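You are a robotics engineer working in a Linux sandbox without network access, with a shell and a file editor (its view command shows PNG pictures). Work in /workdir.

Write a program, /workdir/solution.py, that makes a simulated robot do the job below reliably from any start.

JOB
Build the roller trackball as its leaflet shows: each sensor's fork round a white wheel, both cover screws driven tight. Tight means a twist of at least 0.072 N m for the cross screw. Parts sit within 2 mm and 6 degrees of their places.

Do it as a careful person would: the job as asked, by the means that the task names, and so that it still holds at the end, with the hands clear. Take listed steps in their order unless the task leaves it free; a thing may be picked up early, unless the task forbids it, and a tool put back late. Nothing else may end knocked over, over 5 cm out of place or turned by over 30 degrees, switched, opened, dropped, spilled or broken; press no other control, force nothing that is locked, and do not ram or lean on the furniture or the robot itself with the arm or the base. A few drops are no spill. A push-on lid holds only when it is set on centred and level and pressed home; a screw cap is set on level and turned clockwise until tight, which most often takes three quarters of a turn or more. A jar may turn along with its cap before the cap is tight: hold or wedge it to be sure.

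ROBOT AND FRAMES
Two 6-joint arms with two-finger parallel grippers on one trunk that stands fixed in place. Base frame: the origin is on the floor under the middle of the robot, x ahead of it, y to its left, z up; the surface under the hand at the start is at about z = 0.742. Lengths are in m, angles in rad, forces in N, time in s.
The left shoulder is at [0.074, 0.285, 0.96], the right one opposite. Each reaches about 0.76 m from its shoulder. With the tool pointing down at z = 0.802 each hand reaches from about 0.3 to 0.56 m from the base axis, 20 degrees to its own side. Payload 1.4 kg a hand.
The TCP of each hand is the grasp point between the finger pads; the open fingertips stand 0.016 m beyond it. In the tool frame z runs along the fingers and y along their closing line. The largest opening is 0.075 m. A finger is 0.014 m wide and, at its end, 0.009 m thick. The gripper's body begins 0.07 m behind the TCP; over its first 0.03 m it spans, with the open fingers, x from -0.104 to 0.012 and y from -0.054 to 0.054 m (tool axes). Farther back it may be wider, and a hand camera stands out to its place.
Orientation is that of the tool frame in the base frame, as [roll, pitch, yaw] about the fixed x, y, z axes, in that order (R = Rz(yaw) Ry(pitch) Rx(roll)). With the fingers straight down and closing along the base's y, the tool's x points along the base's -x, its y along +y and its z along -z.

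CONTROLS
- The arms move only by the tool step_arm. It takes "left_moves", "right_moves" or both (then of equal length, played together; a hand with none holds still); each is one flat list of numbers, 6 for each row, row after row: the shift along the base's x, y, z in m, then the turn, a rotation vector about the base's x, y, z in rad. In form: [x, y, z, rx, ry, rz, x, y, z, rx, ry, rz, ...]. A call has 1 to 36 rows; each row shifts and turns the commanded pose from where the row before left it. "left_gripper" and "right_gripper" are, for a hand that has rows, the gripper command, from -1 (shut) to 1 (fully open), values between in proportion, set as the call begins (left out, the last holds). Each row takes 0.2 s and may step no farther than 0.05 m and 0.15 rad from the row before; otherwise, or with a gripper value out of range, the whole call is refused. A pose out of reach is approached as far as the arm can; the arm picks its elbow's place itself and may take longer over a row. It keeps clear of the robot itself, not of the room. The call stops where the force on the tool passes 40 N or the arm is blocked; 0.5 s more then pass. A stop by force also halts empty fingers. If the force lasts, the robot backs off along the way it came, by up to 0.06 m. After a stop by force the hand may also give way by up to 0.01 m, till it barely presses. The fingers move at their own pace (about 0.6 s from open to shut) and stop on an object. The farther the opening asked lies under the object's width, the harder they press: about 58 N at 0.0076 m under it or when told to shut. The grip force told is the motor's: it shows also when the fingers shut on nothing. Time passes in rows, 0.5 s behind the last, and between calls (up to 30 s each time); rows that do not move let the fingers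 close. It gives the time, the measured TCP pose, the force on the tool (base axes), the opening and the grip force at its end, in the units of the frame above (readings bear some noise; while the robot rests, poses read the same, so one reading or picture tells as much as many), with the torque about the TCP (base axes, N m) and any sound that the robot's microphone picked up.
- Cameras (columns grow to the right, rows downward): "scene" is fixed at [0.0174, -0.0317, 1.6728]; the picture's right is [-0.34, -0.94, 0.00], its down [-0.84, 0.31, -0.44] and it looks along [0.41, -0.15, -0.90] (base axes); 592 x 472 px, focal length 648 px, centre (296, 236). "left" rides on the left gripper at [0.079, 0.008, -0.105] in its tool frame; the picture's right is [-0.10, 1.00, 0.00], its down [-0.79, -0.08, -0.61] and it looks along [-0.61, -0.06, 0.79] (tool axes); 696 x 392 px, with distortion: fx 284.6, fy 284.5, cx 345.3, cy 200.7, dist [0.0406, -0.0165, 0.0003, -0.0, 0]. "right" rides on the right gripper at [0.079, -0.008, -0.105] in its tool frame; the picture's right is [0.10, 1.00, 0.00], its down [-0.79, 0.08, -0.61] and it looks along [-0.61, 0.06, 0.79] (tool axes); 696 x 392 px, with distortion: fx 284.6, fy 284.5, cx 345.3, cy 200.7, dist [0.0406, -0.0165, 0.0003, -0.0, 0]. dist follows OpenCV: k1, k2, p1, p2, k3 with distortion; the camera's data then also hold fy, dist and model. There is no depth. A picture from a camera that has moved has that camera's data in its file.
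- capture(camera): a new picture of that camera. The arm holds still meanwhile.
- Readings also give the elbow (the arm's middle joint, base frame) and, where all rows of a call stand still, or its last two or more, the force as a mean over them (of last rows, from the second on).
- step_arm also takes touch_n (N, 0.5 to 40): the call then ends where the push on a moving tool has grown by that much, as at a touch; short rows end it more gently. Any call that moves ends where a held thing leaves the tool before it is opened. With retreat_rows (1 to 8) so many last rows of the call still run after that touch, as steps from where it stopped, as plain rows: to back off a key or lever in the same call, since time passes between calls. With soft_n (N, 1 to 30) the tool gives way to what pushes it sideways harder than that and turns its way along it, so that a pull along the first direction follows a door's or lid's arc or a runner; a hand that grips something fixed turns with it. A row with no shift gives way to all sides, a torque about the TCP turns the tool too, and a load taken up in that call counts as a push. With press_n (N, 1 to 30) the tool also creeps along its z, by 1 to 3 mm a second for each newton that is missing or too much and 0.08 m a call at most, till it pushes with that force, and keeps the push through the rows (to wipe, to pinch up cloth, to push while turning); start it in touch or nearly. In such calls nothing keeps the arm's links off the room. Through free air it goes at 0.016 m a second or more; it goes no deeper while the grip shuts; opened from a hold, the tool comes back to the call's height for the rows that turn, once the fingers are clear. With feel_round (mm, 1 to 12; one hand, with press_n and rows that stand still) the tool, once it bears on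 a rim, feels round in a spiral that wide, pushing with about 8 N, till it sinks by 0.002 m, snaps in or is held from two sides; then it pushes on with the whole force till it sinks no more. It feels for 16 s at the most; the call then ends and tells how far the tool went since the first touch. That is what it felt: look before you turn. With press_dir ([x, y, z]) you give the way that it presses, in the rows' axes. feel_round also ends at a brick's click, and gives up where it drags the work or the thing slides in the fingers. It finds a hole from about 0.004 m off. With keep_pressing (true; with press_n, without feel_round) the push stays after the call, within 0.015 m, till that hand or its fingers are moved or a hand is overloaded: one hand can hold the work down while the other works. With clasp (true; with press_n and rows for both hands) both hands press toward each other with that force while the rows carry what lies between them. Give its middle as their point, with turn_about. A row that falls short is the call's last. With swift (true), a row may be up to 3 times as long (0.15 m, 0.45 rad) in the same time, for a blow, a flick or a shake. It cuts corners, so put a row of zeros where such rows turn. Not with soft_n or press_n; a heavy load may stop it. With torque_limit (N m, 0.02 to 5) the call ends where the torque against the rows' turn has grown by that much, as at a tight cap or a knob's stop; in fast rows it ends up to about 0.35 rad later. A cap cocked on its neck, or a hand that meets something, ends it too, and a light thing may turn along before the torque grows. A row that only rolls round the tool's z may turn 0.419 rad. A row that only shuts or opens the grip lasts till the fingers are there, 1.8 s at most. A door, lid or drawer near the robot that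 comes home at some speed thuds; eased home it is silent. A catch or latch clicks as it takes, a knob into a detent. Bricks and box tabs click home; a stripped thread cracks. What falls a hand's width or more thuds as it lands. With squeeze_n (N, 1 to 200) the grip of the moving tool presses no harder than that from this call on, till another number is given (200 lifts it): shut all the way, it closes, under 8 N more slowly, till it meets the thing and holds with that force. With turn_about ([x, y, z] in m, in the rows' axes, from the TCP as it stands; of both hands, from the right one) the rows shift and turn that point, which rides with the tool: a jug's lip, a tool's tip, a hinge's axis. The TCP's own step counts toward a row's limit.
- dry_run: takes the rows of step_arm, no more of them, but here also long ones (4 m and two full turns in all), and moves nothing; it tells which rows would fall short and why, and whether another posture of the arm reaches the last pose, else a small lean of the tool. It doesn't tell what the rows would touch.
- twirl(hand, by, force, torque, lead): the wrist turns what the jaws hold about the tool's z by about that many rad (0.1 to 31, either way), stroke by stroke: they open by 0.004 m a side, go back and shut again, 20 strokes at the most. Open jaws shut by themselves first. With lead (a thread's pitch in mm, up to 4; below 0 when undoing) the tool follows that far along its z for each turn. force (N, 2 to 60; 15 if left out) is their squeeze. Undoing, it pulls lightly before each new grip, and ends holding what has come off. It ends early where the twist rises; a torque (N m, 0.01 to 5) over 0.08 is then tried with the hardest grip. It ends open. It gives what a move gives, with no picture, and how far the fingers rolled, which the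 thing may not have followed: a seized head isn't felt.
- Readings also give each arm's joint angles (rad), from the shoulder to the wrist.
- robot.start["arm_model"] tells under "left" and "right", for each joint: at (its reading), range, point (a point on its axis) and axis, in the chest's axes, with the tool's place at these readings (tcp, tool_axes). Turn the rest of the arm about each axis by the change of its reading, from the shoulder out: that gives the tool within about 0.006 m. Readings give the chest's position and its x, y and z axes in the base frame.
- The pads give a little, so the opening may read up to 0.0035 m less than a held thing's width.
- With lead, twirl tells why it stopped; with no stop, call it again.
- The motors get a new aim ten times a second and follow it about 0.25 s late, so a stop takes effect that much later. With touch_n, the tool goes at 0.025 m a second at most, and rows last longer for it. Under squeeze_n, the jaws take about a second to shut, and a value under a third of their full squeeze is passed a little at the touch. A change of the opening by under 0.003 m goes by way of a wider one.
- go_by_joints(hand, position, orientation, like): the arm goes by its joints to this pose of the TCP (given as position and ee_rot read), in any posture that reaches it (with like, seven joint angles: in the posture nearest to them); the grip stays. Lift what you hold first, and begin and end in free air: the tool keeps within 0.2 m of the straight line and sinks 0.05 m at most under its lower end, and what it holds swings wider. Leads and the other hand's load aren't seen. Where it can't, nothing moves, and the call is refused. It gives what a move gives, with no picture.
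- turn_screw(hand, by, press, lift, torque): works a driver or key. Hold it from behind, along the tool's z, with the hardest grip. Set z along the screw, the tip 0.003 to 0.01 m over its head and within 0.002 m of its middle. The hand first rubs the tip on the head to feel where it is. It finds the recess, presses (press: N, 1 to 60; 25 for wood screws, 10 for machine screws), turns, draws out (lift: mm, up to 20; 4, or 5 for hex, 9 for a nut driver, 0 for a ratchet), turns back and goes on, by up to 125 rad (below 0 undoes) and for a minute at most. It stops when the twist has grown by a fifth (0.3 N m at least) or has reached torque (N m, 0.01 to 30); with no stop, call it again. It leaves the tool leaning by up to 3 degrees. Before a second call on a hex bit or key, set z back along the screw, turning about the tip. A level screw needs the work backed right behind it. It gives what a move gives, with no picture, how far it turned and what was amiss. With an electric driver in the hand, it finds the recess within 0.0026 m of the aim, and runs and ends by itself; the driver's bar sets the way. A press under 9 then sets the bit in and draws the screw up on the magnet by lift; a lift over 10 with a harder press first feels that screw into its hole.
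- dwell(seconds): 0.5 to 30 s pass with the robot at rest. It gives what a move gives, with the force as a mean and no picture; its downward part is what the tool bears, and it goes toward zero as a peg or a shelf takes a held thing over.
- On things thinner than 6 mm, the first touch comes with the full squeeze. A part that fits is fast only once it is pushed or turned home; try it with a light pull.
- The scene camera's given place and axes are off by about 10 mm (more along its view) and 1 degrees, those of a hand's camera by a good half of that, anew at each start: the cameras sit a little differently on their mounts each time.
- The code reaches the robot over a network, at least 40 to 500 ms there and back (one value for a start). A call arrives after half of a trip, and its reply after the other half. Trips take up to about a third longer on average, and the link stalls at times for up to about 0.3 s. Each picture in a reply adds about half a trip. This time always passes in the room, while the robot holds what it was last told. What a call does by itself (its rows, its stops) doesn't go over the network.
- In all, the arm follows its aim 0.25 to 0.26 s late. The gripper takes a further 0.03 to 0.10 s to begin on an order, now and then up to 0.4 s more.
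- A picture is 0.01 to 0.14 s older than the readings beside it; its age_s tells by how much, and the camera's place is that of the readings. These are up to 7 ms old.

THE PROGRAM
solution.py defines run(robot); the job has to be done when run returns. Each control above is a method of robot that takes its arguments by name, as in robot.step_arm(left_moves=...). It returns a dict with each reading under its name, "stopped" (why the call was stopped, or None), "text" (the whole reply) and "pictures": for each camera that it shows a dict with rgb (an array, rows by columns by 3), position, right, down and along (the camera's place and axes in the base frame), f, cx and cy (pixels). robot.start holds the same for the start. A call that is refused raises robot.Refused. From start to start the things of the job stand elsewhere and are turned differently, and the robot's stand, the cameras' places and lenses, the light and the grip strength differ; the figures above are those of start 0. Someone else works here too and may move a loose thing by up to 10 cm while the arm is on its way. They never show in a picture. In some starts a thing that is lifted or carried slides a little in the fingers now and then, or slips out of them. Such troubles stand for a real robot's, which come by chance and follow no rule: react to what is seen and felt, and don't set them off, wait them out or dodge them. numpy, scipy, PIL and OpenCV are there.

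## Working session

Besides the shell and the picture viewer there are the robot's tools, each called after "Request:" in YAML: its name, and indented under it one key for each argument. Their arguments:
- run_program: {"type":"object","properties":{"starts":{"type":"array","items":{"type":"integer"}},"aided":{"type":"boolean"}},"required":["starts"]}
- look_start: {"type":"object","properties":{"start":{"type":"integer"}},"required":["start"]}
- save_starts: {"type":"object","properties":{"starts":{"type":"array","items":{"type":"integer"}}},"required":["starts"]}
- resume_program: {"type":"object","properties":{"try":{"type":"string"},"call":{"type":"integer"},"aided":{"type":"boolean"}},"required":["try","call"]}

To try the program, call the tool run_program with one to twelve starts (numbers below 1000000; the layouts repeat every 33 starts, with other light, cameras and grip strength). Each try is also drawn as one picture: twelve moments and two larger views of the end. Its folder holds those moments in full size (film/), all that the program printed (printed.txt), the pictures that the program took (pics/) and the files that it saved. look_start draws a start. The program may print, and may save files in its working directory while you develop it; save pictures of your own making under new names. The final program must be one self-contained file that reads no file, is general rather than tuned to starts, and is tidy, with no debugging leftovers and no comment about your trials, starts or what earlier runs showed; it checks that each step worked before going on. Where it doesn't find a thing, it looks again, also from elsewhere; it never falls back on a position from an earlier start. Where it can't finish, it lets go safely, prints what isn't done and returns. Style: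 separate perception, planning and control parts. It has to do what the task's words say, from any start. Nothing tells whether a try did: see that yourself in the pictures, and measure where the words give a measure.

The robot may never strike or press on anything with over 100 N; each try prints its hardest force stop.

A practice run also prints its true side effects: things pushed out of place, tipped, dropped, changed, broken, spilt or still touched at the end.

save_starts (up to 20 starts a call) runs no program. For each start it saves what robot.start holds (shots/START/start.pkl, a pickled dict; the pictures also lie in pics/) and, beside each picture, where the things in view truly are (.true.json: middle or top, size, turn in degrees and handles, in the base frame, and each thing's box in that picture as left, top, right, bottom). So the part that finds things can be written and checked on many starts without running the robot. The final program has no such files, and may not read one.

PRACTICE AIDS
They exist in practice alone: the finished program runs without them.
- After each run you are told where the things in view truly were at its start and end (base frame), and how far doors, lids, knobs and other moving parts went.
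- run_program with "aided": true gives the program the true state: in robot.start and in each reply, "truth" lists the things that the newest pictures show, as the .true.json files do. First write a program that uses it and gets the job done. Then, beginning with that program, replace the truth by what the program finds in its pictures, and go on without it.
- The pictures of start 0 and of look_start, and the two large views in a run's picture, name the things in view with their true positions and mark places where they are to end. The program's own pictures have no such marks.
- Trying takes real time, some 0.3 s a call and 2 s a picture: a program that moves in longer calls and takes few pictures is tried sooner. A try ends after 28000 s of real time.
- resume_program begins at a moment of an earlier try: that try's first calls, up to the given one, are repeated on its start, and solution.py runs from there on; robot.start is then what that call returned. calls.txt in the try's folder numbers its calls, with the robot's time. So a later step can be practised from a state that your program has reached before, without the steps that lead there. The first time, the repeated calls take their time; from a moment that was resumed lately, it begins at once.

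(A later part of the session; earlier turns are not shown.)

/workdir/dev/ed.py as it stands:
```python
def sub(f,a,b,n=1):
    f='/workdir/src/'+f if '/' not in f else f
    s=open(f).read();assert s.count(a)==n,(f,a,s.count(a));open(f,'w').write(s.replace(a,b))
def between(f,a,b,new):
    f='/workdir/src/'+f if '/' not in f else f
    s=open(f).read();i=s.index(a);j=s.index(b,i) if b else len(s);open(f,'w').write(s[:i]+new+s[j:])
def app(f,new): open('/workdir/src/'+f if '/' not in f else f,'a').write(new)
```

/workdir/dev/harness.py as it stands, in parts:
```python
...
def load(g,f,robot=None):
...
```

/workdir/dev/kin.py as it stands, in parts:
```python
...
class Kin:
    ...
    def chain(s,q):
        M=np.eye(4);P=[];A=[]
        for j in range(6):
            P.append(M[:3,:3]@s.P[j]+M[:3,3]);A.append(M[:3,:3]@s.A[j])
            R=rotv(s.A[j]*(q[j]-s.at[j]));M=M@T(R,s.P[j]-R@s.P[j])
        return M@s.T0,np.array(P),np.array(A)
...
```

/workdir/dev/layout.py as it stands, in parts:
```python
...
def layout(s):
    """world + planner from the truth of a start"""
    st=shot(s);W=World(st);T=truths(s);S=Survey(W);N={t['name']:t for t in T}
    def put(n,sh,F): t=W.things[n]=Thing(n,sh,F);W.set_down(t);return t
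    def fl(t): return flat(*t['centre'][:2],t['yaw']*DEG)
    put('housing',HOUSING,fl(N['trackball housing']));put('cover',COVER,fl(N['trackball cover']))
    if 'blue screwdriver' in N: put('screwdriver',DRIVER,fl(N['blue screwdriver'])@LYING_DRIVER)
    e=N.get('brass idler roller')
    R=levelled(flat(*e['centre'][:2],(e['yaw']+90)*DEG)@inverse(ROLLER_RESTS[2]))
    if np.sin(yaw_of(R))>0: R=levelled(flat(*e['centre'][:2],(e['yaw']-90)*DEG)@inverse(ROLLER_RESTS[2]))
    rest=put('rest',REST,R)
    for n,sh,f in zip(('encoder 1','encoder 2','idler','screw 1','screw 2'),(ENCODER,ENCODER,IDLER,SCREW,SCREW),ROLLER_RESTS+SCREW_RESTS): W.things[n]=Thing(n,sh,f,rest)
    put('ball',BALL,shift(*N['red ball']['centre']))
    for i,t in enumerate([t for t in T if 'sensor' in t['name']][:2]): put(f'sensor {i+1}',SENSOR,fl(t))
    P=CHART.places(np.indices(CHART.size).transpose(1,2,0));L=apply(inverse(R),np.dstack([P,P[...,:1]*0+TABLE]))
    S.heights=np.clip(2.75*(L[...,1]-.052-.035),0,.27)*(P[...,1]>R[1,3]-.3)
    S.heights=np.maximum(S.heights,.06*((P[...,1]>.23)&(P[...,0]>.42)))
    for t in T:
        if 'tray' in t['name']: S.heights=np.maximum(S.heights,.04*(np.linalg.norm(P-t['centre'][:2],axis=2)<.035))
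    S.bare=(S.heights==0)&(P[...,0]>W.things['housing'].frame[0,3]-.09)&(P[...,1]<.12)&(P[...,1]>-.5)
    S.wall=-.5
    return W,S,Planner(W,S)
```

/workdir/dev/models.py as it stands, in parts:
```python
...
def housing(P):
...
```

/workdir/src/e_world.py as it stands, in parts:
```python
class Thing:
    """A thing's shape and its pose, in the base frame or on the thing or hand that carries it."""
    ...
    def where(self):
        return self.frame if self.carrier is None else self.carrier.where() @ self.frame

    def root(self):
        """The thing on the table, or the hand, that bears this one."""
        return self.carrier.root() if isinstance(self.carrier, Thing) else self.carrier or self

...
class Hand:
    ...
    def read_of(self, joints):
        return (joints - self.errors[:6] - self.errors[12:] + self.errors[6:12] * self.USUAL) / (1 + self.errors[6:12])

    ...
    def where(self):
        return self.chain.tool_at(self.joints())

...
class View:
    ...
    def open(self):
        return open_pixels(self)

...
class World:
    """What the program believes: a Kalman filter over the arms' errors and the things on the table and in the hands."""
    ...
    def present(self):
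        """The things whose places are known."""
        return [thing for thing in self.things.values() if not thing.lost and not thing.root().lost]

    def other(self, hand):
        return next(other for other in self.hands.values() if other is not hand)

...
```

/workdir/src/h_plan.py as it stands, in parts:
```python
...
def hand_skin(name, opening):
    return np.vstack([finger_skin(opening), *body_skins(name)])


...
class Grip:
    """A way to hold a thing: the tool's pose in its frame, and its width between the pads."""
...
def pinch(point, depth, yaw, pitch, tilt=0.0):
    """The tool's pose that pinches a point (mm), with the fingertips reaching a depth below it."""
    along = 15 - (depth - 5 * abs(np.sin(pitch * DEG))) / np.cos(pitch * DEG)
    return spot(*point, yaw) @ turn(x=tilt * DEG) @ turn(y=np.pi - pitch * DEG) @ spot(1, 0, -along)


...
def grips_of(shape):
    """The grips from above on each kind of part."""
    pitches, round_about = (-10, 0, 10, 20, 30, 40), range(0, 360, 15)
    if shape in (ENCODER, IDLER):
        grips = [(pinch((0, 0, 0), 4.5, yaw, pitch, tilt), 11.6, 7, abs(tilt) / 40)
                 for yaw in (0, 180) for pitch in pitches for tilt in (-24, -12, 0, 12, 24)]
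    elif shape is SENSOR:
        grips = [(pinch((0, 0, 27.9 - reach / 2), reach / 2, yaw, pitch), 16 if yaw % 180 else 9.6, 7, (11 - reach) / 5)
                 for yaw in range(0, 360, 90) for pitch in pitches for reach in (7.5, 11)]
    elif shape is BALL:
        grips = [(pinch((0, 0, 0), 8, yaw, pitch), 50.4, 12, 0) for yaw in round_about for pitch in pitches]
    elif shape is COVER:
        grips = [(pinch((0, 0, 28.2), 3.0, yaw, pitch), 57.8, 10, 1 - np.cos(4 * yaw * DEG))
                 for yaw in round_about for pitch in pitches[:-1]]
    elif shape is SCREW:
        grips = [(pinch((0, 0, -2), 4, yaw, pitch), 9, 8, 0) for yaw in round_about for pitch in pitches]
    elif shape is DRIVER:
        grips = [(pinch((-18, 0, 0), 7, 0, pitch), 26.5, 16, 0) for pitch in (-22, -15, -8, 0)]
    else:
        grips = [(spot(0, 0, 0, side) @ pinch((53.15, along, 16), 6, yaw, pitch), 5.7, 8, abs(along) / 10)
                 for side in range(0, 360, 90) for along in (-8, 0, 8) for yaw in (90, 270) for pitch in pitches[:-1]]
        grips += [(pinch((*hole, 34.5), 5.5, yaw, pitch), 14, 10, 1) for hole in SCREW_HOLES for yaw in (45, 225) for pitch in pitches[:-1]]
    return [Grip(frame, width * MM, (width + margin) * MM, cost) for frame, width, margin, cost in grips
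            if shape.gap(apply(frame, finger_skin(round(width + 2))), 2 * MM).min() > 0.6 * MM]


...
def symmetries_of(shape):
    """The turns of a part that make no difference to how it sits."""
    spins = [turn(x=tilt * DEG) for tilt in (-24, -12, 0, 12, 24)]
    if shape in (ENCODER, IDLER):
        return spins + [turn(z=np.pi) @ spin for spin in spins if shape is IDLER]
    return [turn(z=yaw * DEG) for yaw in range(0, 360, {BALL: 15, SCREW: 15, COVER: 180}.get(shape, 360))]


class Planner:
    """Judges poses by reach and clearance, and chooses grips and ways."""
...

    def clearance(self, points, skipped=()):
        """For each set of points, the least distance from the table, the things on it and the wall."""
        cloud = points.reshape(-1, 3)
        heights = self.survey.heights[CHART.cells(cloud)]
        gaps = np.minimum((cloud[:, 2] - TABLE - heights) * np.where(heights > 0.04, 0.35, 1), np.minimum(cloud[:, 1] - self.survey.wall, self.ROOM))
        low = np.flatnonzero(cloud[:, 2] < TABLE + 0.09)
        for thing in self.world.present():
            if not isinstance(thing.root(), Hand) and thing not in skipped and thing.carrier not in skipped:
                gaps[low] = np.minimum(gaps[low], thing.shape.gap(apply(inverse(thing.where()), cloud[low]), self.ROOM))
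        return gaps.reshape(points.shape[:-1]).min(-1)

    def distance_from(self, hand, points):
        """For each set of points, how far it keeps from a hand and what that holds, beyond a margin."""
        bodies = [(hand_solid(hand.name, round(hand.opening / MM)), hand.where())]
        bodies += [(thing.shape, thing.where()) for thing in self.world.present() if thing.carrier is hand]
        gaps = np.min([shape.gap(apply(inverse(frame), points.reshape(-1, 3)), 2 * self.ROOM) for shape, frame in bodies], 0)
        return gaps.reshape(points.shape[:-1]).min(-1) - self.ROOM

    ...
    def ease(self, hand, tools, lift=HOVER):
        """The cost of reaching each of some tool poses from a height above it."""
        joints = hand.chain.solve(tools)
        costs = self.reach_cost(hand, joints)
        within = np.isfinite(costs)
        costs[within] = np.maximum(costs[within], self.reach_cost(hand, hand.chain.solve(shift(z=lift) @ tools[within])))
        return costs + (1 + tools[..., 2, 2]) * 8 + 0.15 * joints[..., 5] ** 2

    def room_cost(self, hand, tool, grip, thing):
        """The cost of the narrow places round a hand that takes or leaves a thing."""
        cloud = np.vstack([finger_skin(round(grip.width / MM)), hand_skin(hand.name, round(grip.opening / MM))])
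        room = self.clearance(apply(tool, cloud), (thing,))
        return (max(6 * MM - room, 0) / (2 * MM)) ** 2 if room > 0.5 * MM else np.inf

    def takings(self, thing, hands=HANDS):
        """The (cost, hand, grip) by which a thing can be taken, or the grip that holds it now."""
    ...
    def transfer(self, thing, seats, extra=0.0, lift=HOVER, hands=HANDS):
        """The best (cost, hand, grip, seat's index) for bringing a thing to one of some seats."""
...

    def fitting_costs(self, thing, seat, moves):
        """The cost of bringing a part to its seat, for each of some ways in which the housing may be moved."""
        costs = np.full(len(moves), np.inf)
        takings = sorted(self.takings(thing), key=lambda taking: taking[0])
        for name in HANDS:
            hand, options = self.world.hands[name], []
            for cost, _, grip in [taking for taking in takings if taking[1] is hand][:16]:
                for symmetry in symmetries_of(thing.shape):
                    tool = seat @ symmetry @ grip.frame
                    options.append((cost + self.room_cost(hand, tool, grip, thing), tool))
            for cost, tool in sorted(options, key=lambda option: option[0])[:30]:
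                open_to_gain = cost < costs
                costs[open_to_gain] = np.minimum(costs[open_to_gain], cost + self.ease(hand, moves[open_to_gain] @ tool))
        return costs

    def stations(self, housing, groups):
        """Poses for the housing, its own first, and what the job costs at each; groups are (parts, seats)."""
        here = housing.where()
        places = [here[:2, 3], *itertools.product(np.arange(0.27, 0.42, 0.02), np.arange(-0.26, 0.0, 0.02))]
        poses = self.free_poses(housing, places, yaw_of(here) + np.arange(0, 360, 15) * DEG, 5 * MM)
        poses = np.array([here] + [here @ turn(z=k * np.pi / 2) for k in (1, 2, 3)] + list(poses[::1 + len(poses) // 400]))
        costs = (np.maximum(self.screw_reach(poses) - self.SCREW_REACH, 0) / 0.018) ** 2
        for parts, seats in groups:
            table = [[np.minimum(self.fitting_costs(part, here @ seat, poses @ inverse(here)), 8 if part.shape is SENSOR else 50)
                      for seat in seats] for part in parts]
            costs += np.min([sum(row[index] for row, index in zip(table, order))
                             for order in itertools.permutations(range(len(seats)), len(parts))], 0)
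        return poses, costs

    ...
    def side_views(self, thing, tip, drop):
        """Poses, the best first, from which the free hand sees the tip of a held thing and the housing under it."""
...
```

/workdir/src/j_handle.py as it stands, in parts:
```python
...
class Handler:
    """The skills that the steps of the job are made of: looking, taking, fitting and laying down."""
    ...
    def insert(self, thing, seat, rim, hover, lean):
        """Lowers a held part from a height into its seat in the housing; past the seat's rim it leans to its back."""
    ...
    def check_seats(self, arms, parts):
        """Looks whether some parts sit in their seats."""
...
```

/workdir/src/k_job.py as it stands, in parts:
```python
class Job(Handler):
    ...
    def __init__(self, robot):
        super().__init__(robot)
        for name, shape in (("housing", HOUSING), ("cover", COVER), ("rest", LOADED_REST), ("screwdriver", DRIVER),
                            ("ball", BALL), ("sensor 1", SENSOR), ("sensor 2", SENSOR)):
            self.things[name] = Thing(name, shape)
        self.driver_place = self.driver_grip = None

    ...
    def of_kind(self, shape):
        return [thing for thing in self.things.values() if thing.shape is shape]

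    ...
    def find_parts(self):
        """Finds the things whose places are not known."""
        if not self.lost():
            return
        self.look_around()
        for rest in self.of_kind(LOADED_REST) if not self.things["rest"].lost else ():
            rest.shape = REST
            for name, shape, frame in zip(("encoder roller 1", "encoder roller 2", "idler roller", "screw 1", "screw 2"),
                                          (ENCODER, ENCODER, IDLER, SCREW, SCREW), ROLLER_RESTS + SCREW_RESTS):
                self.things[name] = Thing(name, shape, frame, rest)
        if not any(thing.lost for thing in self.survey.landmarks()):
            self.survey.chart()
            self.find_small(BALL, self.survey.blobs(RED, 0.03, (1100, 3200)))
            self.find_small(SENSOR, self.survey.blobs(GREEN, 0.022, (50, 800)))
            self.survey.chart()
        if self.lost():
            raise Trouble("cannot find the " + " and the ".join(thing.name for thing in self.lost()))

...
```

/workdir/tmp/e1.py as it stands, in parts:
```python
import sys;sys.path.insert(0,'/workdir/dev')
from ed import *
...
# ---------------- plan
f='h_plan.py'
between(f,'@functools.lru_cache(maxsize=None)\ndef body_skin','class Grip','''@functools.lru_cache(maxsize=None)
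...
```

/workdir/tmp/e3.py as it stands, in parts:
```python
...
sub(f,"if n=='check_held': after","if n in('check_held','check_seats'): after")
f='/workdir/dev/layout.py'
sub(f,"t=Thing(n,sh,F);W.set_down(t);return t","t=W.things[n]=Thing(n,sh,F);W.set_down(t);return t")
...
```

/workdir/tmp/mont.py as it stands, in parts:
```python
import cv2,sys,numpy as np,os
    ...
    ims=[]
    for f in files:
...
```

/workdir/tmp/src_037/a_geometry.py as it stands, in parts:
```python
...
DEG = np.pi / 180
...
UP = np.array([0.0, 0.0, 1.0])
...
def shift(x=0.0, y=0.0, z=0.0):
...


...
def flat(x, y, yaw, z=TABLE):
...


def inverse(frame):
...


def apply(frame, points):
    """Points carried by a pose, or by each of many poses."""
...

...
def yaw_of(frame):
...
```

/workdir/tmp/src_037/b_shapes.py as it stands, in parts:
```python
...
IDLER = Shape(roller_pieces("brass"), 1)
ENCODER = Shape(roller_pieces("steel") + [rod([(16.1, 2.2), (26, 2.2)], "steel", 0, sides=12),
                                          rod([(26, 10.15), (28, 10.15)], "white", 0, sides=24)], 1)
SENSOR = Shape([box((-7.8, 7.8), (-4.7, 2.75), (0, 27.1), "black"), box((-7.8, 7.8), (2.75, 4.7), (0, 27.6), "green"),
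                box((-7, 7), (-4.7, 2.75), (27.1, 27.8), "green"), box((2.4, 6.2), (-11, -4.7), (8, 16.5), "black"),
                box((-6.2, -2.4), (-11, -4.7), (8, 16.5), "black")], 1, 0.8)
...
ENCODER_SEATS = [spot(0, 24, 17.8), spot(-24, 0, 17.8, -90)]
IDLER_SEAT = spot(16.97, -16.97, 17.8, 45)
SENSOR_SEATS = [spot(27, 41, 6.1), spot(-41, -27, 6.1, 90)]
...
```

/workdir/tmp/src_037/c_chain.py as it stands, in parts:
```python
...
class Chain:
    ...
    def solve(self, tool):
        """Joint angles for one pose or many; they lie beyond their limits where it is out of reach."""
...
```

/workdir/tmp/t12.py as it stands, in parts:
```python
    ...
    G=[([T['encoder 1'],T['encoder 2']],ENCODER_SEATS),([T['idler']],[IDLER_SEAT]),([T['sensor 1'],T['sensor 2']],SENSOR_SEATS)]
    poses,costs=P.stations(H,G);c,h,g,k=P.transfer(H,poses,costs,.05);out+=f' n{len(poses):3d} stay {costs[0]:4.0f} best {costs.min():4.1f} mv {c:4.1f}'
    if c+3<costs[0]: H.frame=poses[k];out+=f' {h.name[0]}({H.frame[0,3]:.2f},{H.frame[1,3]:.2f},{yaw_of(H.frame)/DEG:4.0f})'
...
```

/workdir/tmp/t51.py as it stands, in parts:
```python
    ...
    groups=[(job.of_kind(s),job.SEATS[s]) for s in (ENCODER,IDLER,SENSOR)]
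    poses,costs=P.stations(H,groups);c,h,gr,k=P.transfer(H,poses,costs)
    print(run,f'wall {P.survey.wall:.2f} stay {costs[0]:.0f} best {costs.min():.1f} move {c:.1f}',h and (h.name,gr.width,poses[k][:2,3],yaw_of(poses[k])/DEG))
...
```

```bash
cd /workdir && cat > tmp/t52.py <<'E'
import sys;sys.path.insert(0,'/workdir/dev')
from lib import *
import lib,harness,glob,time,inspect
g=vars(lib)
def put(hand,tool,opening=.075): hand.read=hand.read_of(hand.chain.solve(tool));hand.opening=opening
job=harness.load(g,open(glob.glob(f'/workdir/runs/036_start1/ck_1_*.pkl')[0],'rb'));P=job.planner;T=job.things;H=T['housing'];W=job.world
for n,h in W.hands.items(): put(h,job.PARKS[n])
print({n:(t.where()[:2,3].round(2).tolist(),round(yaw_of(t.where())/DEG)) for n,t in T.items()})
for p in job.of_kind(ENCODER)+job.of_kind(IDLER): print(p.name,[(round(c,1),h.name) for c,h,gr in sorted(P.takings(p),key=lambda t:t[0])[:4]])
job=harness.load(g,open(glob.glob(f'/workdir/runs/036_start8/ck_1_*.pkl')[0],'rb'));P=job.planner;T=job.things;H=T['housing'];W=job.world
H.frame=flat(.35,-.1,21*DEG)
for p,seat in ((T['encoder roller 1'],ENCODER_SEATS[0]),(T['sensor 1'],SENSOR_SEATS[0])):
    sh=p.shape;S=np.array(symmetries_of(sh));hover=.03;c,h,gr,k=P.transfer(p,H.where()@seat@S,lift=hover)
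    put(h,shift(z=hover)@H.where()@seat@S[k]@gr.frame,gr.width);p.carrier,p.frame,p.grip=h,inverse(gr.frame),gr
    tip=apply(p.frame,[0,0,sh.corners[:,2].min()]);G=P.side_views(p,tip,hover);next(G);L=G.gi_frame.f_locals
    tools,costs,eye,eyes,blur=[L[k] for k in 'tools costs eye eyes blur'.split()];d=np.linalg.norm(eyes-L['target'],axis=1)[eye].round(3);o=W.other(h)
    print(p.name,h.name,h.where()[:3,0],h.where()[:3,2],len(tools))
    for D in np.unique(d):
        idx=[i for i in np.argsort(costs) if d[i]==D and costs[i]<30];first=None;A=B=0
        for i in idx:
            cloud=apply(tools[i],hand_skin(o.name,75));a=P.distance_from(h,np.vstack([cloud,cloud+hover*UP]));b=P.clearance(cloud)
            A+=a>.0126;B+=b>.0126
            if min(a,b)>.0126 and first is None: first=i
        print(D,len(idx),'apart',A,'clear',B,'best',costs[idx[:1]],first and (costs[first].round(1),blur[eye[first]].round(1),tools[first][:3,3],tools[first][:3,2],tools[first][:3,0]))
    p.carrier,p.frame=H,seat
E
OMP_NUM_THREADS=1 timeout 560 python tmp/t52.py
```

```text
{'housing': ([0.25, -0.14], -11), 'cover': ([0.21, -0.29], 0), 'rest': ([0.43, -0.07], -88), 'encoder roller 1': ([0.41, 0.02], 2), 'encoder roller 2': ([0.42, -0.03], 2), 'idler roller': ([0.42, -0.08], 2), 'screw 1': ([0.39, -0.13], -88), 'screw 2': ([0.39, -0.17], -88), 'ball': ([0.46, -0.15], 0), 'sensor 1': ([0.36, -0.3], -41), 'sensor 2': ([0.3, -0.37], 156), 'screwdriver': ([0.25, -0.01], -19)}
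encoder roller 1 [(np.float64(2.3), 'left'), (np.float64(2.3), 'right'), (np.float64(4.0), 'left'), (np.float64(4.0), 'right')]
encoder roller 2 [(np.float64(2.3), 'right'), (np.float64(2.3), 'left'), (np.float64(4.0), 'right'), (np.float64(4.1), 'left')]
idler roller [(np.float64(1.1), 'right'), (np.float64(2.3), 'right'), (np.float64(2.3), 'left'), (np.float64(3.4), 'left')]
encoder roller 1 right [-0.88 -0.34 -0.34] [ 0.32  0.12 -0.94] 12039
0.16 250 apart 0 clear 127 best [5.51] None
0.19 316 apart 1 clear 269 best [6.37] None
0.225 351 apart 5 clear 342 best [7.38] (np.float64(11.4), np.float64(8.0), array([0.32, 0.06, 0.82]), array([ 0.06, -0.48, -0.88]), array([-0.81, -0.54,  0.23]))
0.27 417 apart 56 clear 415 best [8.69] (np.float64(9.1), np.float64(8.7), array([0.28, 0.09, 0.81]), array([-0.1 , -0.47, -0.88]), array([-0.95, -0.23,  0.23]))
sensor 1 right [-0.35  0.92  0.17] [-0.06  0.16 -0.98] 11619
0.16 669 apart 0 clear 444 best [6.13] None
0.19 630 apart 3 clear 578 best [7.23] (np.float64(11.3), np.float64(8.9), array([0.43, 0.04, 0.8 ]), array([-0.26, -0.41, -0.88]), array([-0.97,  0.11,  0.23]))
0.225 542 apart 10 clear 534 best [8.6] (np.float64(9.6), np.float64(8.6), array([0.48, 0.02, 0.83]), array([-0.12, -0.56, -0.82]), array([-0.61,  0.7 , -0.38]))
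0.27 478 apart 35 clear 474 best [10.32] (np.float64(10.3), np.float64(10.3), array([0.37, 0.11, 0.82]), array([-0.06, -0.43, -0.9 ]), array([-0.95,  0.31, -0.08]))
```

```bash
cd /workdir && cat > tmp/t52.py <<'E'
import sys;sys.path.insert(0,'/workdir/dev')
from lib import *
import lib,harness,glob,time,inspect
g=vars(lib)
job=harness.load(g,open(glob.glob(f'/workdir/runs/036_start1/ck_1_*.pkl')[0],'rb'));P=job.planner;T=job.things;H=T['housing'];W=job.world
H.frame=flat(.29,-.12,-71.5*DEG);p=T['idler roller']
print(T['rest'].frame)
tk=P.takings(p);print(len(tk))
for stage in range(2):
    print(P.transfer(p,H.where()@IDLER_SEAT@np.array(symmetries_of(IDLER)),lift=.03)[:2])
    for q,s in zip(job.of_kind(ENCODER),ENCODER_SEATS): q.carrier,q.frame=H,s
    G=grips_of(IDLER)
    for i,gr in enumerate(G):
        tool=H.where()@IDLER_SEAT@gr.frame;L=IDLER_SEAT@gr.frame
        r=P.room_cost(W.hands['right'],tool,gr,p)
        if np.isfinite(r): print('  ',L[:3,2],L[:3,0],round(r,1),[P.ease(h,tool[None],.03).round(1) for h in W.hands.values()])
    break
E
OMP_NUM_THREADS=1 timeout 560 python tmp/t52.py
```

```text
[[ 0.03  1.    0.    0.43]
 [-1.    0.03  0.   -0.07]
 [-0.   -0.    1.    0.74]
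 [ 0.    0.    0.    1.  ]]
19
(np.float64(7.575072649207633), <lib.Hand object at 0x7fea62ccb610>)
   [ 0.38  0.1  -0.92] [-0.61 -0.71 -0.33] 4.8 [array([inf]), array([inf])]
   [ 0.24  0.24 -0.94] [-0.66 -0.66 -0.34] 3.8 [array([inf]), array([inf])]
   [ 0.48  0.23 -0.85] [-0.54 -0.69 -0.49] 5.5 [array([inf]), array([inf])]
   [ 0.35  0.35 -0.87] [-0.61 -0.61 -0.5 ] 3.3 [array([inf]), array([inf])]
   [ 0.57  0.34 -0.75] [-0.45 -0.64 -0.63] 7.2 [array([inf]), array([inf])]
   [ 0.45  0.45 -0.77] [-0.54 -0.54 -0.64] 5.1 [array([inf]), array([inf])]
   [-0.24 -0.24 -0.94] [ 0.66  0.66 -0.34] 3.8 [array([inf]), array([inf])]
   [-0.1  -0.38 -0.92] [ 0.71  0.61 -0.33] 4.8 [array([inf]), array([inf])]
   [-0.35 -0.35 -0.87] [ 0.61  0.61 -0.5 ] 3.3 [array([inf]), array([inf])]
   [-0.23 -0.48 -0.85] [ 0.69  0.54 -0.49] 5.5 [array([inf]), array([inf])]
   [-0.45 -0.45 -0.77] [ 0.54  0.54 -0.64] 5.1 [array([inf]), array([inf])]
   [-0.34 -0.57 -0.75] [ 0.64  0.45 -0.63] 7.2 [array([inf]), array([inf])]
```

```bash
cd /workdir && cat > tmp/e4.py <<'E'
import sys;sys.path.insert(0,'/workdir/dev')
from ed import *
f='h_plan.py'
sub(f,"def clearance(self, points, skipped=()):","def clearance(self, points, skipped=None, added=()):")
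sub(f,"""        for thing in self.world.present():
            if not isinstance(thing.root(), Hand) and thing not in skipped and thing.carrier not in skipped:""","""        for thing in [*self.world.present(), *added]:
            if not isinstance(thing.root(), Hand) and skipped not in (thing, thing.root()):""")
sub(f,"def room_cost(self, hand, tool, grip, thing):","def room_cost(self, hand, tool, grip, thing, added=()):")
sub(f,"self.clearance(apply(tool, cloud), (thing,))","self.clearance(apply(tool, cloud), thing, added)")
sub(f,'''def fitting_costs(self, thing, seat, moves):
        """The cost of bringing a part to its seat, for each of some ways in which the housing may be moved."""''','''def fitting_costs(self, thing, seat, fitted, moves):
        """The cost of bringing a part to its seat among fitted ones, for each of some moves of the housing."""''')
sub(f,"options.append((cost + self.room_cost(hand, tool, grip, thing), tool))","options.append((cost + self.room_cost(hand, tool, grip, thing, fitted), tool))")
between(f,"        for parts, seats in groups:\n            table","            costs += np.min([sum","""        fitted, moves = [], poses @ inverse(here)
        for parts, seats in groups:
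            fitted += [Thing("fitted", parts[0].shape, seat, housing) for seat in seats]
            table = [[np.minimum(self.fitting_costs(part, here @ seat, [other for other in fitted if other.frame is not seat], moves),
                                 8 if part.shape is SENSOR else 50) for seat in seats] for part in parts]
""")
E
python tmp/e4.py; cat > tmp/t53.py <<'E'
import sys;sys.path.insert(0,'/workdir/dev')
from layout import *
import lib,harness,glob,time
g=vars(lib)
for s,names in ((6,['sensor 2']),(19,['sensor 1','sensor 2']),(21,['sensor 1','sensor 2']),(24,['sensor 2']),(16,['sensor 1','sensor 2'])):
    if s==16: W,S,P=layout(s);T=W.things
    else: job=harness.load(g,open(glob.glob(f'/workdir/runs/037_start{s}/ck_1_*.pkl')[0],'rb'));P=job.planner;T=job.things;W=job.world
    for n in names:
        p=T[n];print(s,n,p.frame[:2,3],f'yaw {yaw_of(p.frame)/DEG:.0f} ball',T['ball'].frame[:2,3],'plain',[round(t[0],1) for t in sorted(P.takings(p),key=lambda t:t[0])[:3]])
        for label,K in (('askew',[(y,pi,0) for y in range(0,360,10) for pi in range(-40,61,10)]),('tilt',[(y,pi,t) for y in range(0,360,90) for pi in range(-40,61,10) for t in (-30,-20,-10,10,20,30)]),('both',[(y,pi,t) for y in range(0,360,15) for pi in range(-40,61,10) for t in (-20,-10,10,20)])):
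            G=[Grip(pinch((0,0,27.9-5.5),5.5,y,pi,t),.016,.025) for y,pi,t in K];tools=p.where()@np.array([x.frame for x in G]);res=[]
            for h in W.hands.values():
                for c,tool,gr,k in zip(P.ease(h,tools),tools,G,K):
                    if c<20:
                        r=P.room_cost(h,tool,gr,p)
                        if np.isfinite(r): res.append((round(c+r,1),h.name[0],k))
            print('    ',label,len(res),[(float(a),b,c) for a,b,c in sorted(res)[:7]])
E
OMP_NUM_THREADS=1 timeout 560 python tmp/t53.py
```

```text
6 sensor 2 [ 0.58 -0.14] yaw 19 ball [ 0.52 -0.06] plain [np.float64(1.2), np.float64(1.8), np.float64(2.6)]
     askew 50 [(0.5, 'r', (0, 20, 0)), (0.5, 'r', (10, 20, 0)), (0.5, 'r', (20, 20, 0)), (0.5, 'r', (30, 20, 0)), (0.5, 'r', (330, 20, 0)), (0.5, 'r', (340, 20, 0)), (0.5, 'r', (350, 20, 0))]
     tilt 45 [(0.4, 'r', (270, 0, 10)), (0.6, 'r', (0, 20, -10)), (0.6, 'r', (0, 20, 10)), (0.6, 'r', (90, 10, -10)), (0.6, 'r', (270, 10, 10)), (0.7, 'r', (270, -10, 10)), (0.8, 'r', (270, 0, 20))]
     both 159 [(0.4, 'r', (60, 10, -10)), (0.4, 'r', (270, 0, 10)), (0.4, 'r', (300, 10, 10)), (0.5, 'r', (75, 10, -10)), (0.5, 'r', (285, 10, 10)), (0.6, 'r', (0, 20, -10)), (0.6, 'r', (0, 20, 10))]
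19 sensor 1 [ 0.59 -0.25] yaw 87 ball [ 0.53 -0.07] plain [np.float64(0.5), np.float64(1.1), np.float64(1.2)]
     askew 63 [(0.5, 'r', (240, 20, 0)), (0.5, 'r', (250, 20, 0)), (0.5, 'r', (260, 20, 0)), (0.5, 'r', (270, 20, 0)), (0.5, 'r', (280, 20, 0)), (0.5, 'r', (290, 20, 0)), (0.5, 'r', (300, 20, 0))]
     tilt 54 [(0.4, 'r', (0, 0, -10)), (0.5, 'r', (0, -10, -10)), (0.5, 'r', (0, 10, -10)), (0.5, 'r', (180, 0, 10)), (0.6, 'r', (180, -10, 10)), (0.6, 'r', (270, 20, -10)), (0.6, 'r', (270, 20, 10))]
     both 181 [(0.3, 'r', (240, 10, 10)), (0.3, 'r', (315, 10, -10)), (0.4, 'r', (0, 0, -10)), (0.4, 'r', (195, 0, 10)), (0.4, 'r', (210, 0, 10)), (0.4, 'r', (210, 10, 10)), (0.4, 'r', (225, 10, 10))]
19 sensor 2 [ 0.59 -0.13] yaw 6 ball [ 0.53 -0.07] plain [np.float64(1.2), np.float64(1.8), np.float64(2.6)]
     askew 43 [(0.5, 'r', (0, 20, 0)), (0.5, 'r', (10, 20, 0)), (0.5, 'r', (20, 20, 0)), (0.5, 'r', (30, 20, 0)), (0.5, 'r', (350, 20, 0)), (0.7, 'r', (40, 20, 0)), (0.9, 'r', (340, 20, 0))]
     tilt 36 [(0.6, 'r', (0, 20, 10)), (0.6, 'r', (270, 0, 10)), (0.7, 'r', (270, -10, 10)), (0.7, 'r', (270, 10, 10)), (0.9, 'r', (0, 20, 20)), (0.9, 'r', (90, 20, -10)), (0.9, 'r', (270, 0, 20))]
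     both 134 [(0.5, 'r', (300, 10, 10)), (0.6, 'r', (0, 20, 10)), (0.6, 'r', (15, 20, -10)), (0.6, 'r', (15, 20, 10)), (0.6, 'r', (30, 20, -10)), (0.6, 'r', (45, 10, -20)), (0.6, 'r', (45, 20, -10))]
21 sensor 1 [ 0.54 -0.16] yaw -7 ball [ 0.51 -0.07] plain [np.float64(0.3), np.float64(0.7), np.float64(1.0)]
     askew 98 [(0.2, 'r', (70, 10, 0)), (0.3, 'r', (80, 10, 0)), (0.3, 'r', (90, 10, 0)), (0.3, 'r', (110, 0, 0)), (0.4, 'r', (100, 10, 0)), (0.4, 'r', (120, 0, 0)), (0.4, 'r', (280, 0, 0))]
     tilt 48 [(0.4, 'r', (90, 10, -10)), (0.6, 'r', (0, 20, -10)), (0.6, 'r', (0, 20, 10)), (0.8, 'r', (90, 10, -20)), (0.8, 'r', (90, 20, -10)), (1.0, 'r', (0, 20, -20)), (1.0, 'r', (0, 20, 20))]
     both 177 [(0.3, 'r', (60, 10, -10)), (0.3, 'r', (75, 0, -10)), (0.4, 'r', (75, 10, -10)), (0.4, 'r', (90, 10, -10)), (0.4, 'r', (105, 0, -10)), (0.4, 'r', (300, 0, 10)), (0.4, 'r', (315, 10, 10))]
21 sensor 2 [0.55 0.18] yaw -127 ball [ 0.51 -0.07] plain [np.float64(2.0), np.float64(2.8)]
     askew 42 [(0.3, 'l', (50, 10, 0)), (0.4, 'l', (20, 0, 0)), (0.4, 'l', (30, 10, 0)), (0.4, 'l', (40, 10, 0)), (0.5, 'l', (10, -10, 0)), (0.5, 'l', (20, -10, 0)), (0.5, 'l', (30, 0, 0))]
     tilt 19 [(1.0, 'l', (0, -10, 10)), (1.1, 'l', (0, -20, 10)), (1.1, 'l', (90, 0, 30)), (1.2, 'l', (0, -20, -10)), (1.3, 'l', (90, 10, 30)), (1.4, 'l', (180, 30, -10)), (1.5, 'l', (0, -20, 20))]
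     both 77 [(0.3, 'l', (45, 0, 10)), (0.4, 'l', (45, -10, 10)), (0.4, 'l', (45, 10, 10)), (0.5, 'l', (15, 0, 10)), (0.5, 'l', (30, -10, 10)), (0.5, 'l', (195, 10, -10)), (0.6, 'l', (15, -10, 10))]
24 sensor 2 [ 0.21 -0.26] yaw -110 ball [ 0.46 -0.1 ] plain []
     askew 11 [(1.2, 'r', (140, -20, 0)), (1.8, 'r', (130, -20, 0)), (1.8, 'r', (140, -30, 0)), (1.9, 'r', (110, -20, 0)), (1.9, 'r', (120, -20, 0)), (2.0, 'r', (100, -20, 0)), (2.0, 'r', (150, -20, 0))]
     tilt 1 [(3.0, 'r', (90, -20, -10))]
     both 19 [(1.5, 'r', (135, -20, 10)), (1.6, 'r', (135, -20, 20)), (1.8, 'r', (135, -30, -10)), (1.9, 'r', (120, -20, -10)), (2.0, 'r', (105, -20, -10)), (2.1, 'r', (60, -10, -20)), (2.2, 'r', (150, -20, 10))]
16 sensor 1 [0.41 0.15] yaw 46 ball [ 0.5  -0.07] plain [np.float64(0.0), np.float64(0.1), np.float64(0.1)]
     askew 173 [(0.0, 'l', (260, 0, 0)), (0.0, 'l', (270, 0, 0)), (0.0, 'l', (280, 0, 0)), (0.0, 'l', (290, 0, 0)), (0.0, 'l', (300, 0, 0)), (0.0, 'l', (310, 0, 0)), (0.0, 'l', (320, 0, 0))]
     tilt 117 [(0.1, 'l', (270, 0, -10)), (0.1, 'l', (270, 0, 10)), (0.2, 'l', (270, -10, 10)), (0.3, 'l', (270, -10, -10)), (0.3, 'l', (270, 10, -10)), (0.3, 'l', (270, 10, 10)), (0.5, 'l', (0, 10, 10))]
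     both 448 [(0.1, 'l', (270, 0, -10)), (0.1, 'l', (270, 0, 10)), (0.1, 'l', (285, 0, -10)), (0.1, 'l', (285, 0, 10)), (0.1, 'l', (300, 0, -10)), (0.1, 'l', (300, 0, 10)), (0.1, 'l', (315, 0, -10))]
16 sensor 2 [ 0.19 -0.13] yaw -34 ball [ 0.5  -0.07] plain []
     askew 0 []
     tilt 0 []
     both 0 []
```

```bash
cd /workdir && python - <<'E'
import sys;sys.path.insert(0,'/workdir/dev')
from ed import *
sub('h_plan.py',"for yaw in range(0, 360, 90) for pitch in pitches for reach in (7.5, 11)]","for yaw in range(0, 360, 90) for pitch in (-30, -20, *pitches) for reach in (7.5, 11)]")
sub('/workdir/tmp/t12.py',"P.transfer(H,poses,costs,.05)","P.transfer(H,poses,costs)")
sub('/workdir/dev/layout.py',"L[...,1]-.052-.035","L[...,1]-.052-.06")
E
(OMP_NUM_THREADS=1 nice python tmp/t12.py $(seq 0 32) > tmp/t12.out 2>&1 &) ; dev/build.sh 'dict(stop=8)'; cat tmp/t41.py | head -30
```

```text
import sys,re;sys.path.insert(0,'/workdir/dev')
from lib import *
def T(r,n): return [t for t in r.get('truth',[]) if n in t['name']]
for run in sys.argv[1:]:
    S,L=pickle.load(open(f'/workdir/runs/{run}/log.pkl','rb'));R={c:r for c,n,k,r in L}
    name=None;k=0
    for line in open(f'/workdir/runs/{run}/trace.txt'):
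        m=re.match(r'  take (.*) (left|right) tool z \[(.*)\] x',line)
        if m: name,hand=m.group(1),m.group(2);k=0;pitch=m.group(3)
        m=re.match(r'  #(\d+) . move1\d push err \[(.*)\] at',line)
        if m and name and name.split()[0] in('encoder','idler','sensor','screw'):
            r=R[int(m.group(1))];e=np.array(m.group(2).split(),float);h=T(r,'housing')[0];H=flat(*h['centre'][:2],h['yaw']*DEG)
            kind=name.split()[0]
            seats={'encoder':[s@shift(5.95e-3) for s in ENCODER_SEATS],'idler':[IDLER_SEAT],'sensor':[s@shift(0,-3.15e-3,13.9e-3) for s in SENSOR_SEATS],'screw':[s@shift(z=-.01) for s in SCREW_SEATS]}[kind]
            tool=pose(r[hand+'_position'],Rotation.from_euler('xyz',r[hand+'_ee_rot']).as_matrix())
            t=min([t for t in T(r,{'encoder':'roller','idler':'roller'}.get(kind,kind)) if t['size'][0]<.1],key=lambda t:np.linalg.norm(np.array(t['centre'])-apply(tool,[0,0,.016])))
            d=min([np.array(t['centre'])-(H@s)[:3,3] for s in seats],key=np.linalg.norm)/MM
            x=unit(tool[:3,0]*[1,1,0]);y=np.cross(UP,x);A=np.array([x,y,UP])
            b=spiral(k%7,.6)+e[:3];k+=1
            print(run[4:],m.group(1),name,hand[0],'true',(A@d).round(1),'believed',(A@b).round(1),'diff',(A@(d-b))[:2].round(1))
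```

Request:
run_program:
  starts: [1,3,5]
  aided: true

```text
start 1: the program ran to its end; ended at 195 s after 66 calls; force stops 0; side effects: tb roller0 is still touched; picture: runs/038_start1/film.png
truly, at the start (base frame, m): trackball housing middle [0.244, -0.144, 0.762], turned -12.0 degrees; encoder roller middle [0.41, 0.021, 0.76], turned -88.0 degrees; encoder roller middle [0.411, -0.03, 0.76], turned -88.0 degrees; brass idler roller middle [0.407, -0.081, 0.76], turned -88.0 degrees; optical fork sensor middle [0.296, -0.361, 0.756], turned 156.0 degrees; optical fork sensor middle [0.345, -0.303, 0.756], turned -42.0 degrees; red ball middle [0.445, -0.149, 0.775], turned 92.0 degrees; trackball cover middle [0.203, -0.291, 0.757], turned 180.0 degrees; cross screw middle [0.38, -0.128, 0.758], turned 92.0 degrees; cross screw middle [0.381, -0.17, 0.758], turned 92.0 degrees; yellow plug middle [0.293, 0.131, 0.748], turned -90.0 degrees; blue plug middle [0.248, 0.131, 0.748], turned -90.0 degrees; wiring chart middle [0.619, 0.325, 0.875], turned -90.0 degrees; trackball leaflet middle [0.613, -0.223, 0.875], turned -96.0 degrees; roller rest middle [0.418, -0.071, 0.751], turned -88.0 degrees; blue screwdriver middle [0.244, -0.008, 0.757], turned -19.0 degrees
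truly, at the end (base frame, m): trackball housing middle [0.279, -0.139, 0.762], turned -131.0 degrees; encoder roller middle [0.293, -0.159, 0.76], turned 140.0 degrees; encoder roller middle [0.411, -0.03, 0.76], turned -88.0 degrees; brass idler roller middle [0.407, -0.081, 0.76], turned -88.0 degrees; optical fork sensor middle [0.296, -0.361, 0.756], turned 156.0 degrees; optical fork sensor middle [0.345, -0.303, 0.756], turned -42.0 degrees; red ball middle [0.445, -0.148, 0.775], turned 92.0 degrees; trackball cover middle [0.203, -0.291, 0.757], turned 180.0 degrees; cross screw middle [0.38, -0.128, 0.758], turned 92.0 degrees; cross screw middle [0.381, -0.17, 0.758], turned 92.0 degrees; roller rest middle [0.418, -0.071, 0.751], turned -88.0 degrees; blue screwdriver middle [0.244, -0.008, 0.757], turned -19.0 degrees; trackball leaflet middle [0.613, -0.223, 0.875], turned -96.0 degrees; yellow plug middle [0.293, 0.131, 0.748], turned -90.0 degrees; blue plug middle [0.248, 0.131, 0.748], turned -90.0 degrees; red plug middle [0.203, 0.131, 0.748], turned -90.0 degrees
FAILED in 2 fit the encoder rollers TypeError('slice indices must be integers or None or have an __index__ method') call 66

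start 3: the program ran to its end; ended at 186 s after 62 calls; force stops 0; side effects: tb roller0 is still touched; picture: runs/038_start3/film.png
truly, at the start (base frame, m): trackball housing middle [0.227, -0.023, 0.762], turned 165.0 degrees; encoder roller middle [0.418, 0.128, 0.76], turned -88.0 degrees; encoder roller middle [0.42, 0.077, 0.76], turned -88.0 degrees; brass idler roller middle [0.416, 0.026, 0.76], turned -88.0 degrees; optical fork sensor middle [0.431, -0.201, 0.756], turned 50.0 degrees; optical fork sensor middle [0.331, -0.058, 0.756], turned 172.0 degrees; red ball middle [0.455, -0.041, 0.775], turned 92.0 degrees; trackball cover middle [0.261, -0.181, 0.757], turned -106.0 degrees; cross screw middle [0.39, -0.021, 0.758], turned 92.0 degrees; cross screw middle [0.392, -0.063, 0.758], turned 92.0 degrees; blue screwdriver middle [0.247, 0.123, 0.757], turned 9.0 degrees; roller rest middle [0.428, 0.036, 0.751], turned -88.0 degrees; yellow plug middle [0.293, 0.231, 0.748], turned -90.0 degrees; blue plug middle [0.248, 0.231, 0.748], turned -90.0 degrees; red plug middle [0.203, 0.231, 0.748], turned -90.0 degrees; white trackball middle [0.333, -0.315, 0.76], turned 58.0 degrees
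truly, at the end (base frame, m): trackball housing middle [0.264, -0.016, 0.762], turned -134.0 degrees; encoder roller middle [0.277, -0.037, 0.76], turned 133.0 degrees; encoder roller middle [0.42, 0.077, 0.76], turned -88.0 degrees; brass idler roller middle [0.416, 0.026, 0.76], turned -88.0 degrees; optical fork sensor middle [0.431, -0.201, 0.756], turned 50.0 degrees; optical fork sensor middle [0.331, -0.058, 0.756], turned 172.0 degrees; red ball middle [0.455, -0.041, 0.775], turned 92.0 degrees; trackball cover middle [0.261, -0.181, 0.757], turned -106.0 degrees; cross screw middle [0.39, -0.021, 0.758], turned 92.0 degrees; cross screw middle [0.392, -0.063, 0.758], turned 92.0 degrees; blue screwdriver middle [0.247, 0.123, 0.757], turned 9.0 degrees; roller rest middle [0.428, 0.036, 0.751], turned -88.0 degrees; white trackball middle [0.333, -0.315, 0.76], turned 58.0 degrees; yellow parts tray middle [0.333, -0.315, 0.75], turned 58.0 degrees; yellow plug middle [0.293, 0.231, 0.748], turned -90.0 degrees; blue plug middle [0.248, 0.231, 0.748], turned -90.0 degrees
FAILED in 2 fit the encoder rollers TypeError('slice indices must be integers or None or have an __index__ method') call 62

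start 5: the program ran to its end; ended at 189 s after 66 calls; force stops 0; side effects: tb roller0 is still touched; picture: runs/038_start5/film.png
truly, at the start (base frame, m): trackball housing middle [0.321, -0.067, 0.762], turned 17.0 degrees; encoder roller middle [0.526, 0.083, 0.76], turned -89.0 degrees; encoder roller middle [0.527, 0.032, 0.76], turned -89.0 degrees; brass idler roller middle [0.523, -0.019, 0.76], turned -89.0 degrees; optical fork sensor middle [0.454, -0.176, 0.756], turned 133.0 degrees; optical fork sensor middle [0.48, -0.218, 0.756], turned -64.0 degrees; red ball middle [0.56, -0.087, 0.775], turned 91.0 degrees; trackball cover middle [0.326, -0.235, 0.757], turned -95.0 degrees; cross screw middle [0.497, -0.108, 0.758], turned 91.0 degrees; blue screwdriver middle [0.33, 0.074, 0.757], turned -22.0 degrees; red plug middle [0.303, 0.181, 0.748], turned -90.0 degrees; blue plug middle [0.348, 0.181, 0.748], turned -90.0 degrees; green plug middle [0.258, 0.181, 0.748], turned -90.0 degrees; yellow plug middle [0.393, 0.181, 0.748], turned -90.0 degrees; white trackball middle [0.305, -0.37, 0.76], turned 119.0 degrees; yellow parts tray middle [0.305, -0.37, 0.75], turned 119.0 degrees
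truly, at the end (base frame, m): trackball housing middle [0.346, -0.082, 0.762], turned -43.0 degrees; encoder roller middle [0.367, -0.068, 0.76], turned -134.0 degrees; encoder roller middle [0.527, 0.032, 0.76], turned -89.0 degrees; brass idler roller middle [0.523, -0.019, 0.76], turned -89.0 degrees; optical fork sensor middle [0.454, -0.176, 0.756], turned 133.0 degrees; optical fork sensor middle [0.48, -0.218, 0.756], turned -64.0 degrees; red ball middle [0.56, -0.087, 0.775], turned 91.0 degrees; trackball cover middle [0.326, -0.235, 0.757], turned -95.0 degrees; cross screw middle [0.496, -0.066, 0.758], turned 91.0 degrees; blue screwdriver middle [0.33, 0.074, 0.757], turned -22.0 degrees; white trackball middle [0.305, -0.37, 0.76], turned 119.0 degrees; yellow parts tray middle [0.305, -0.37, 0.75], turned 119.0 degrees; roller rest middle [0.534, -0.009, 0.751], turned -89.0 degrees; red plug middle [0.303, 0.181, 0.748], turned -90.0 degrees; green plug middle [0.258, 0.181, 0.748], turned -90.0 degrees; trackball leaflet middle [0.737, -0.081, 0.875], turned -84.0 degrees
FAILED in 2 fit the encoder rollers TypeError('slice indices must be integers or None or have an __index__ method') call 66
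```

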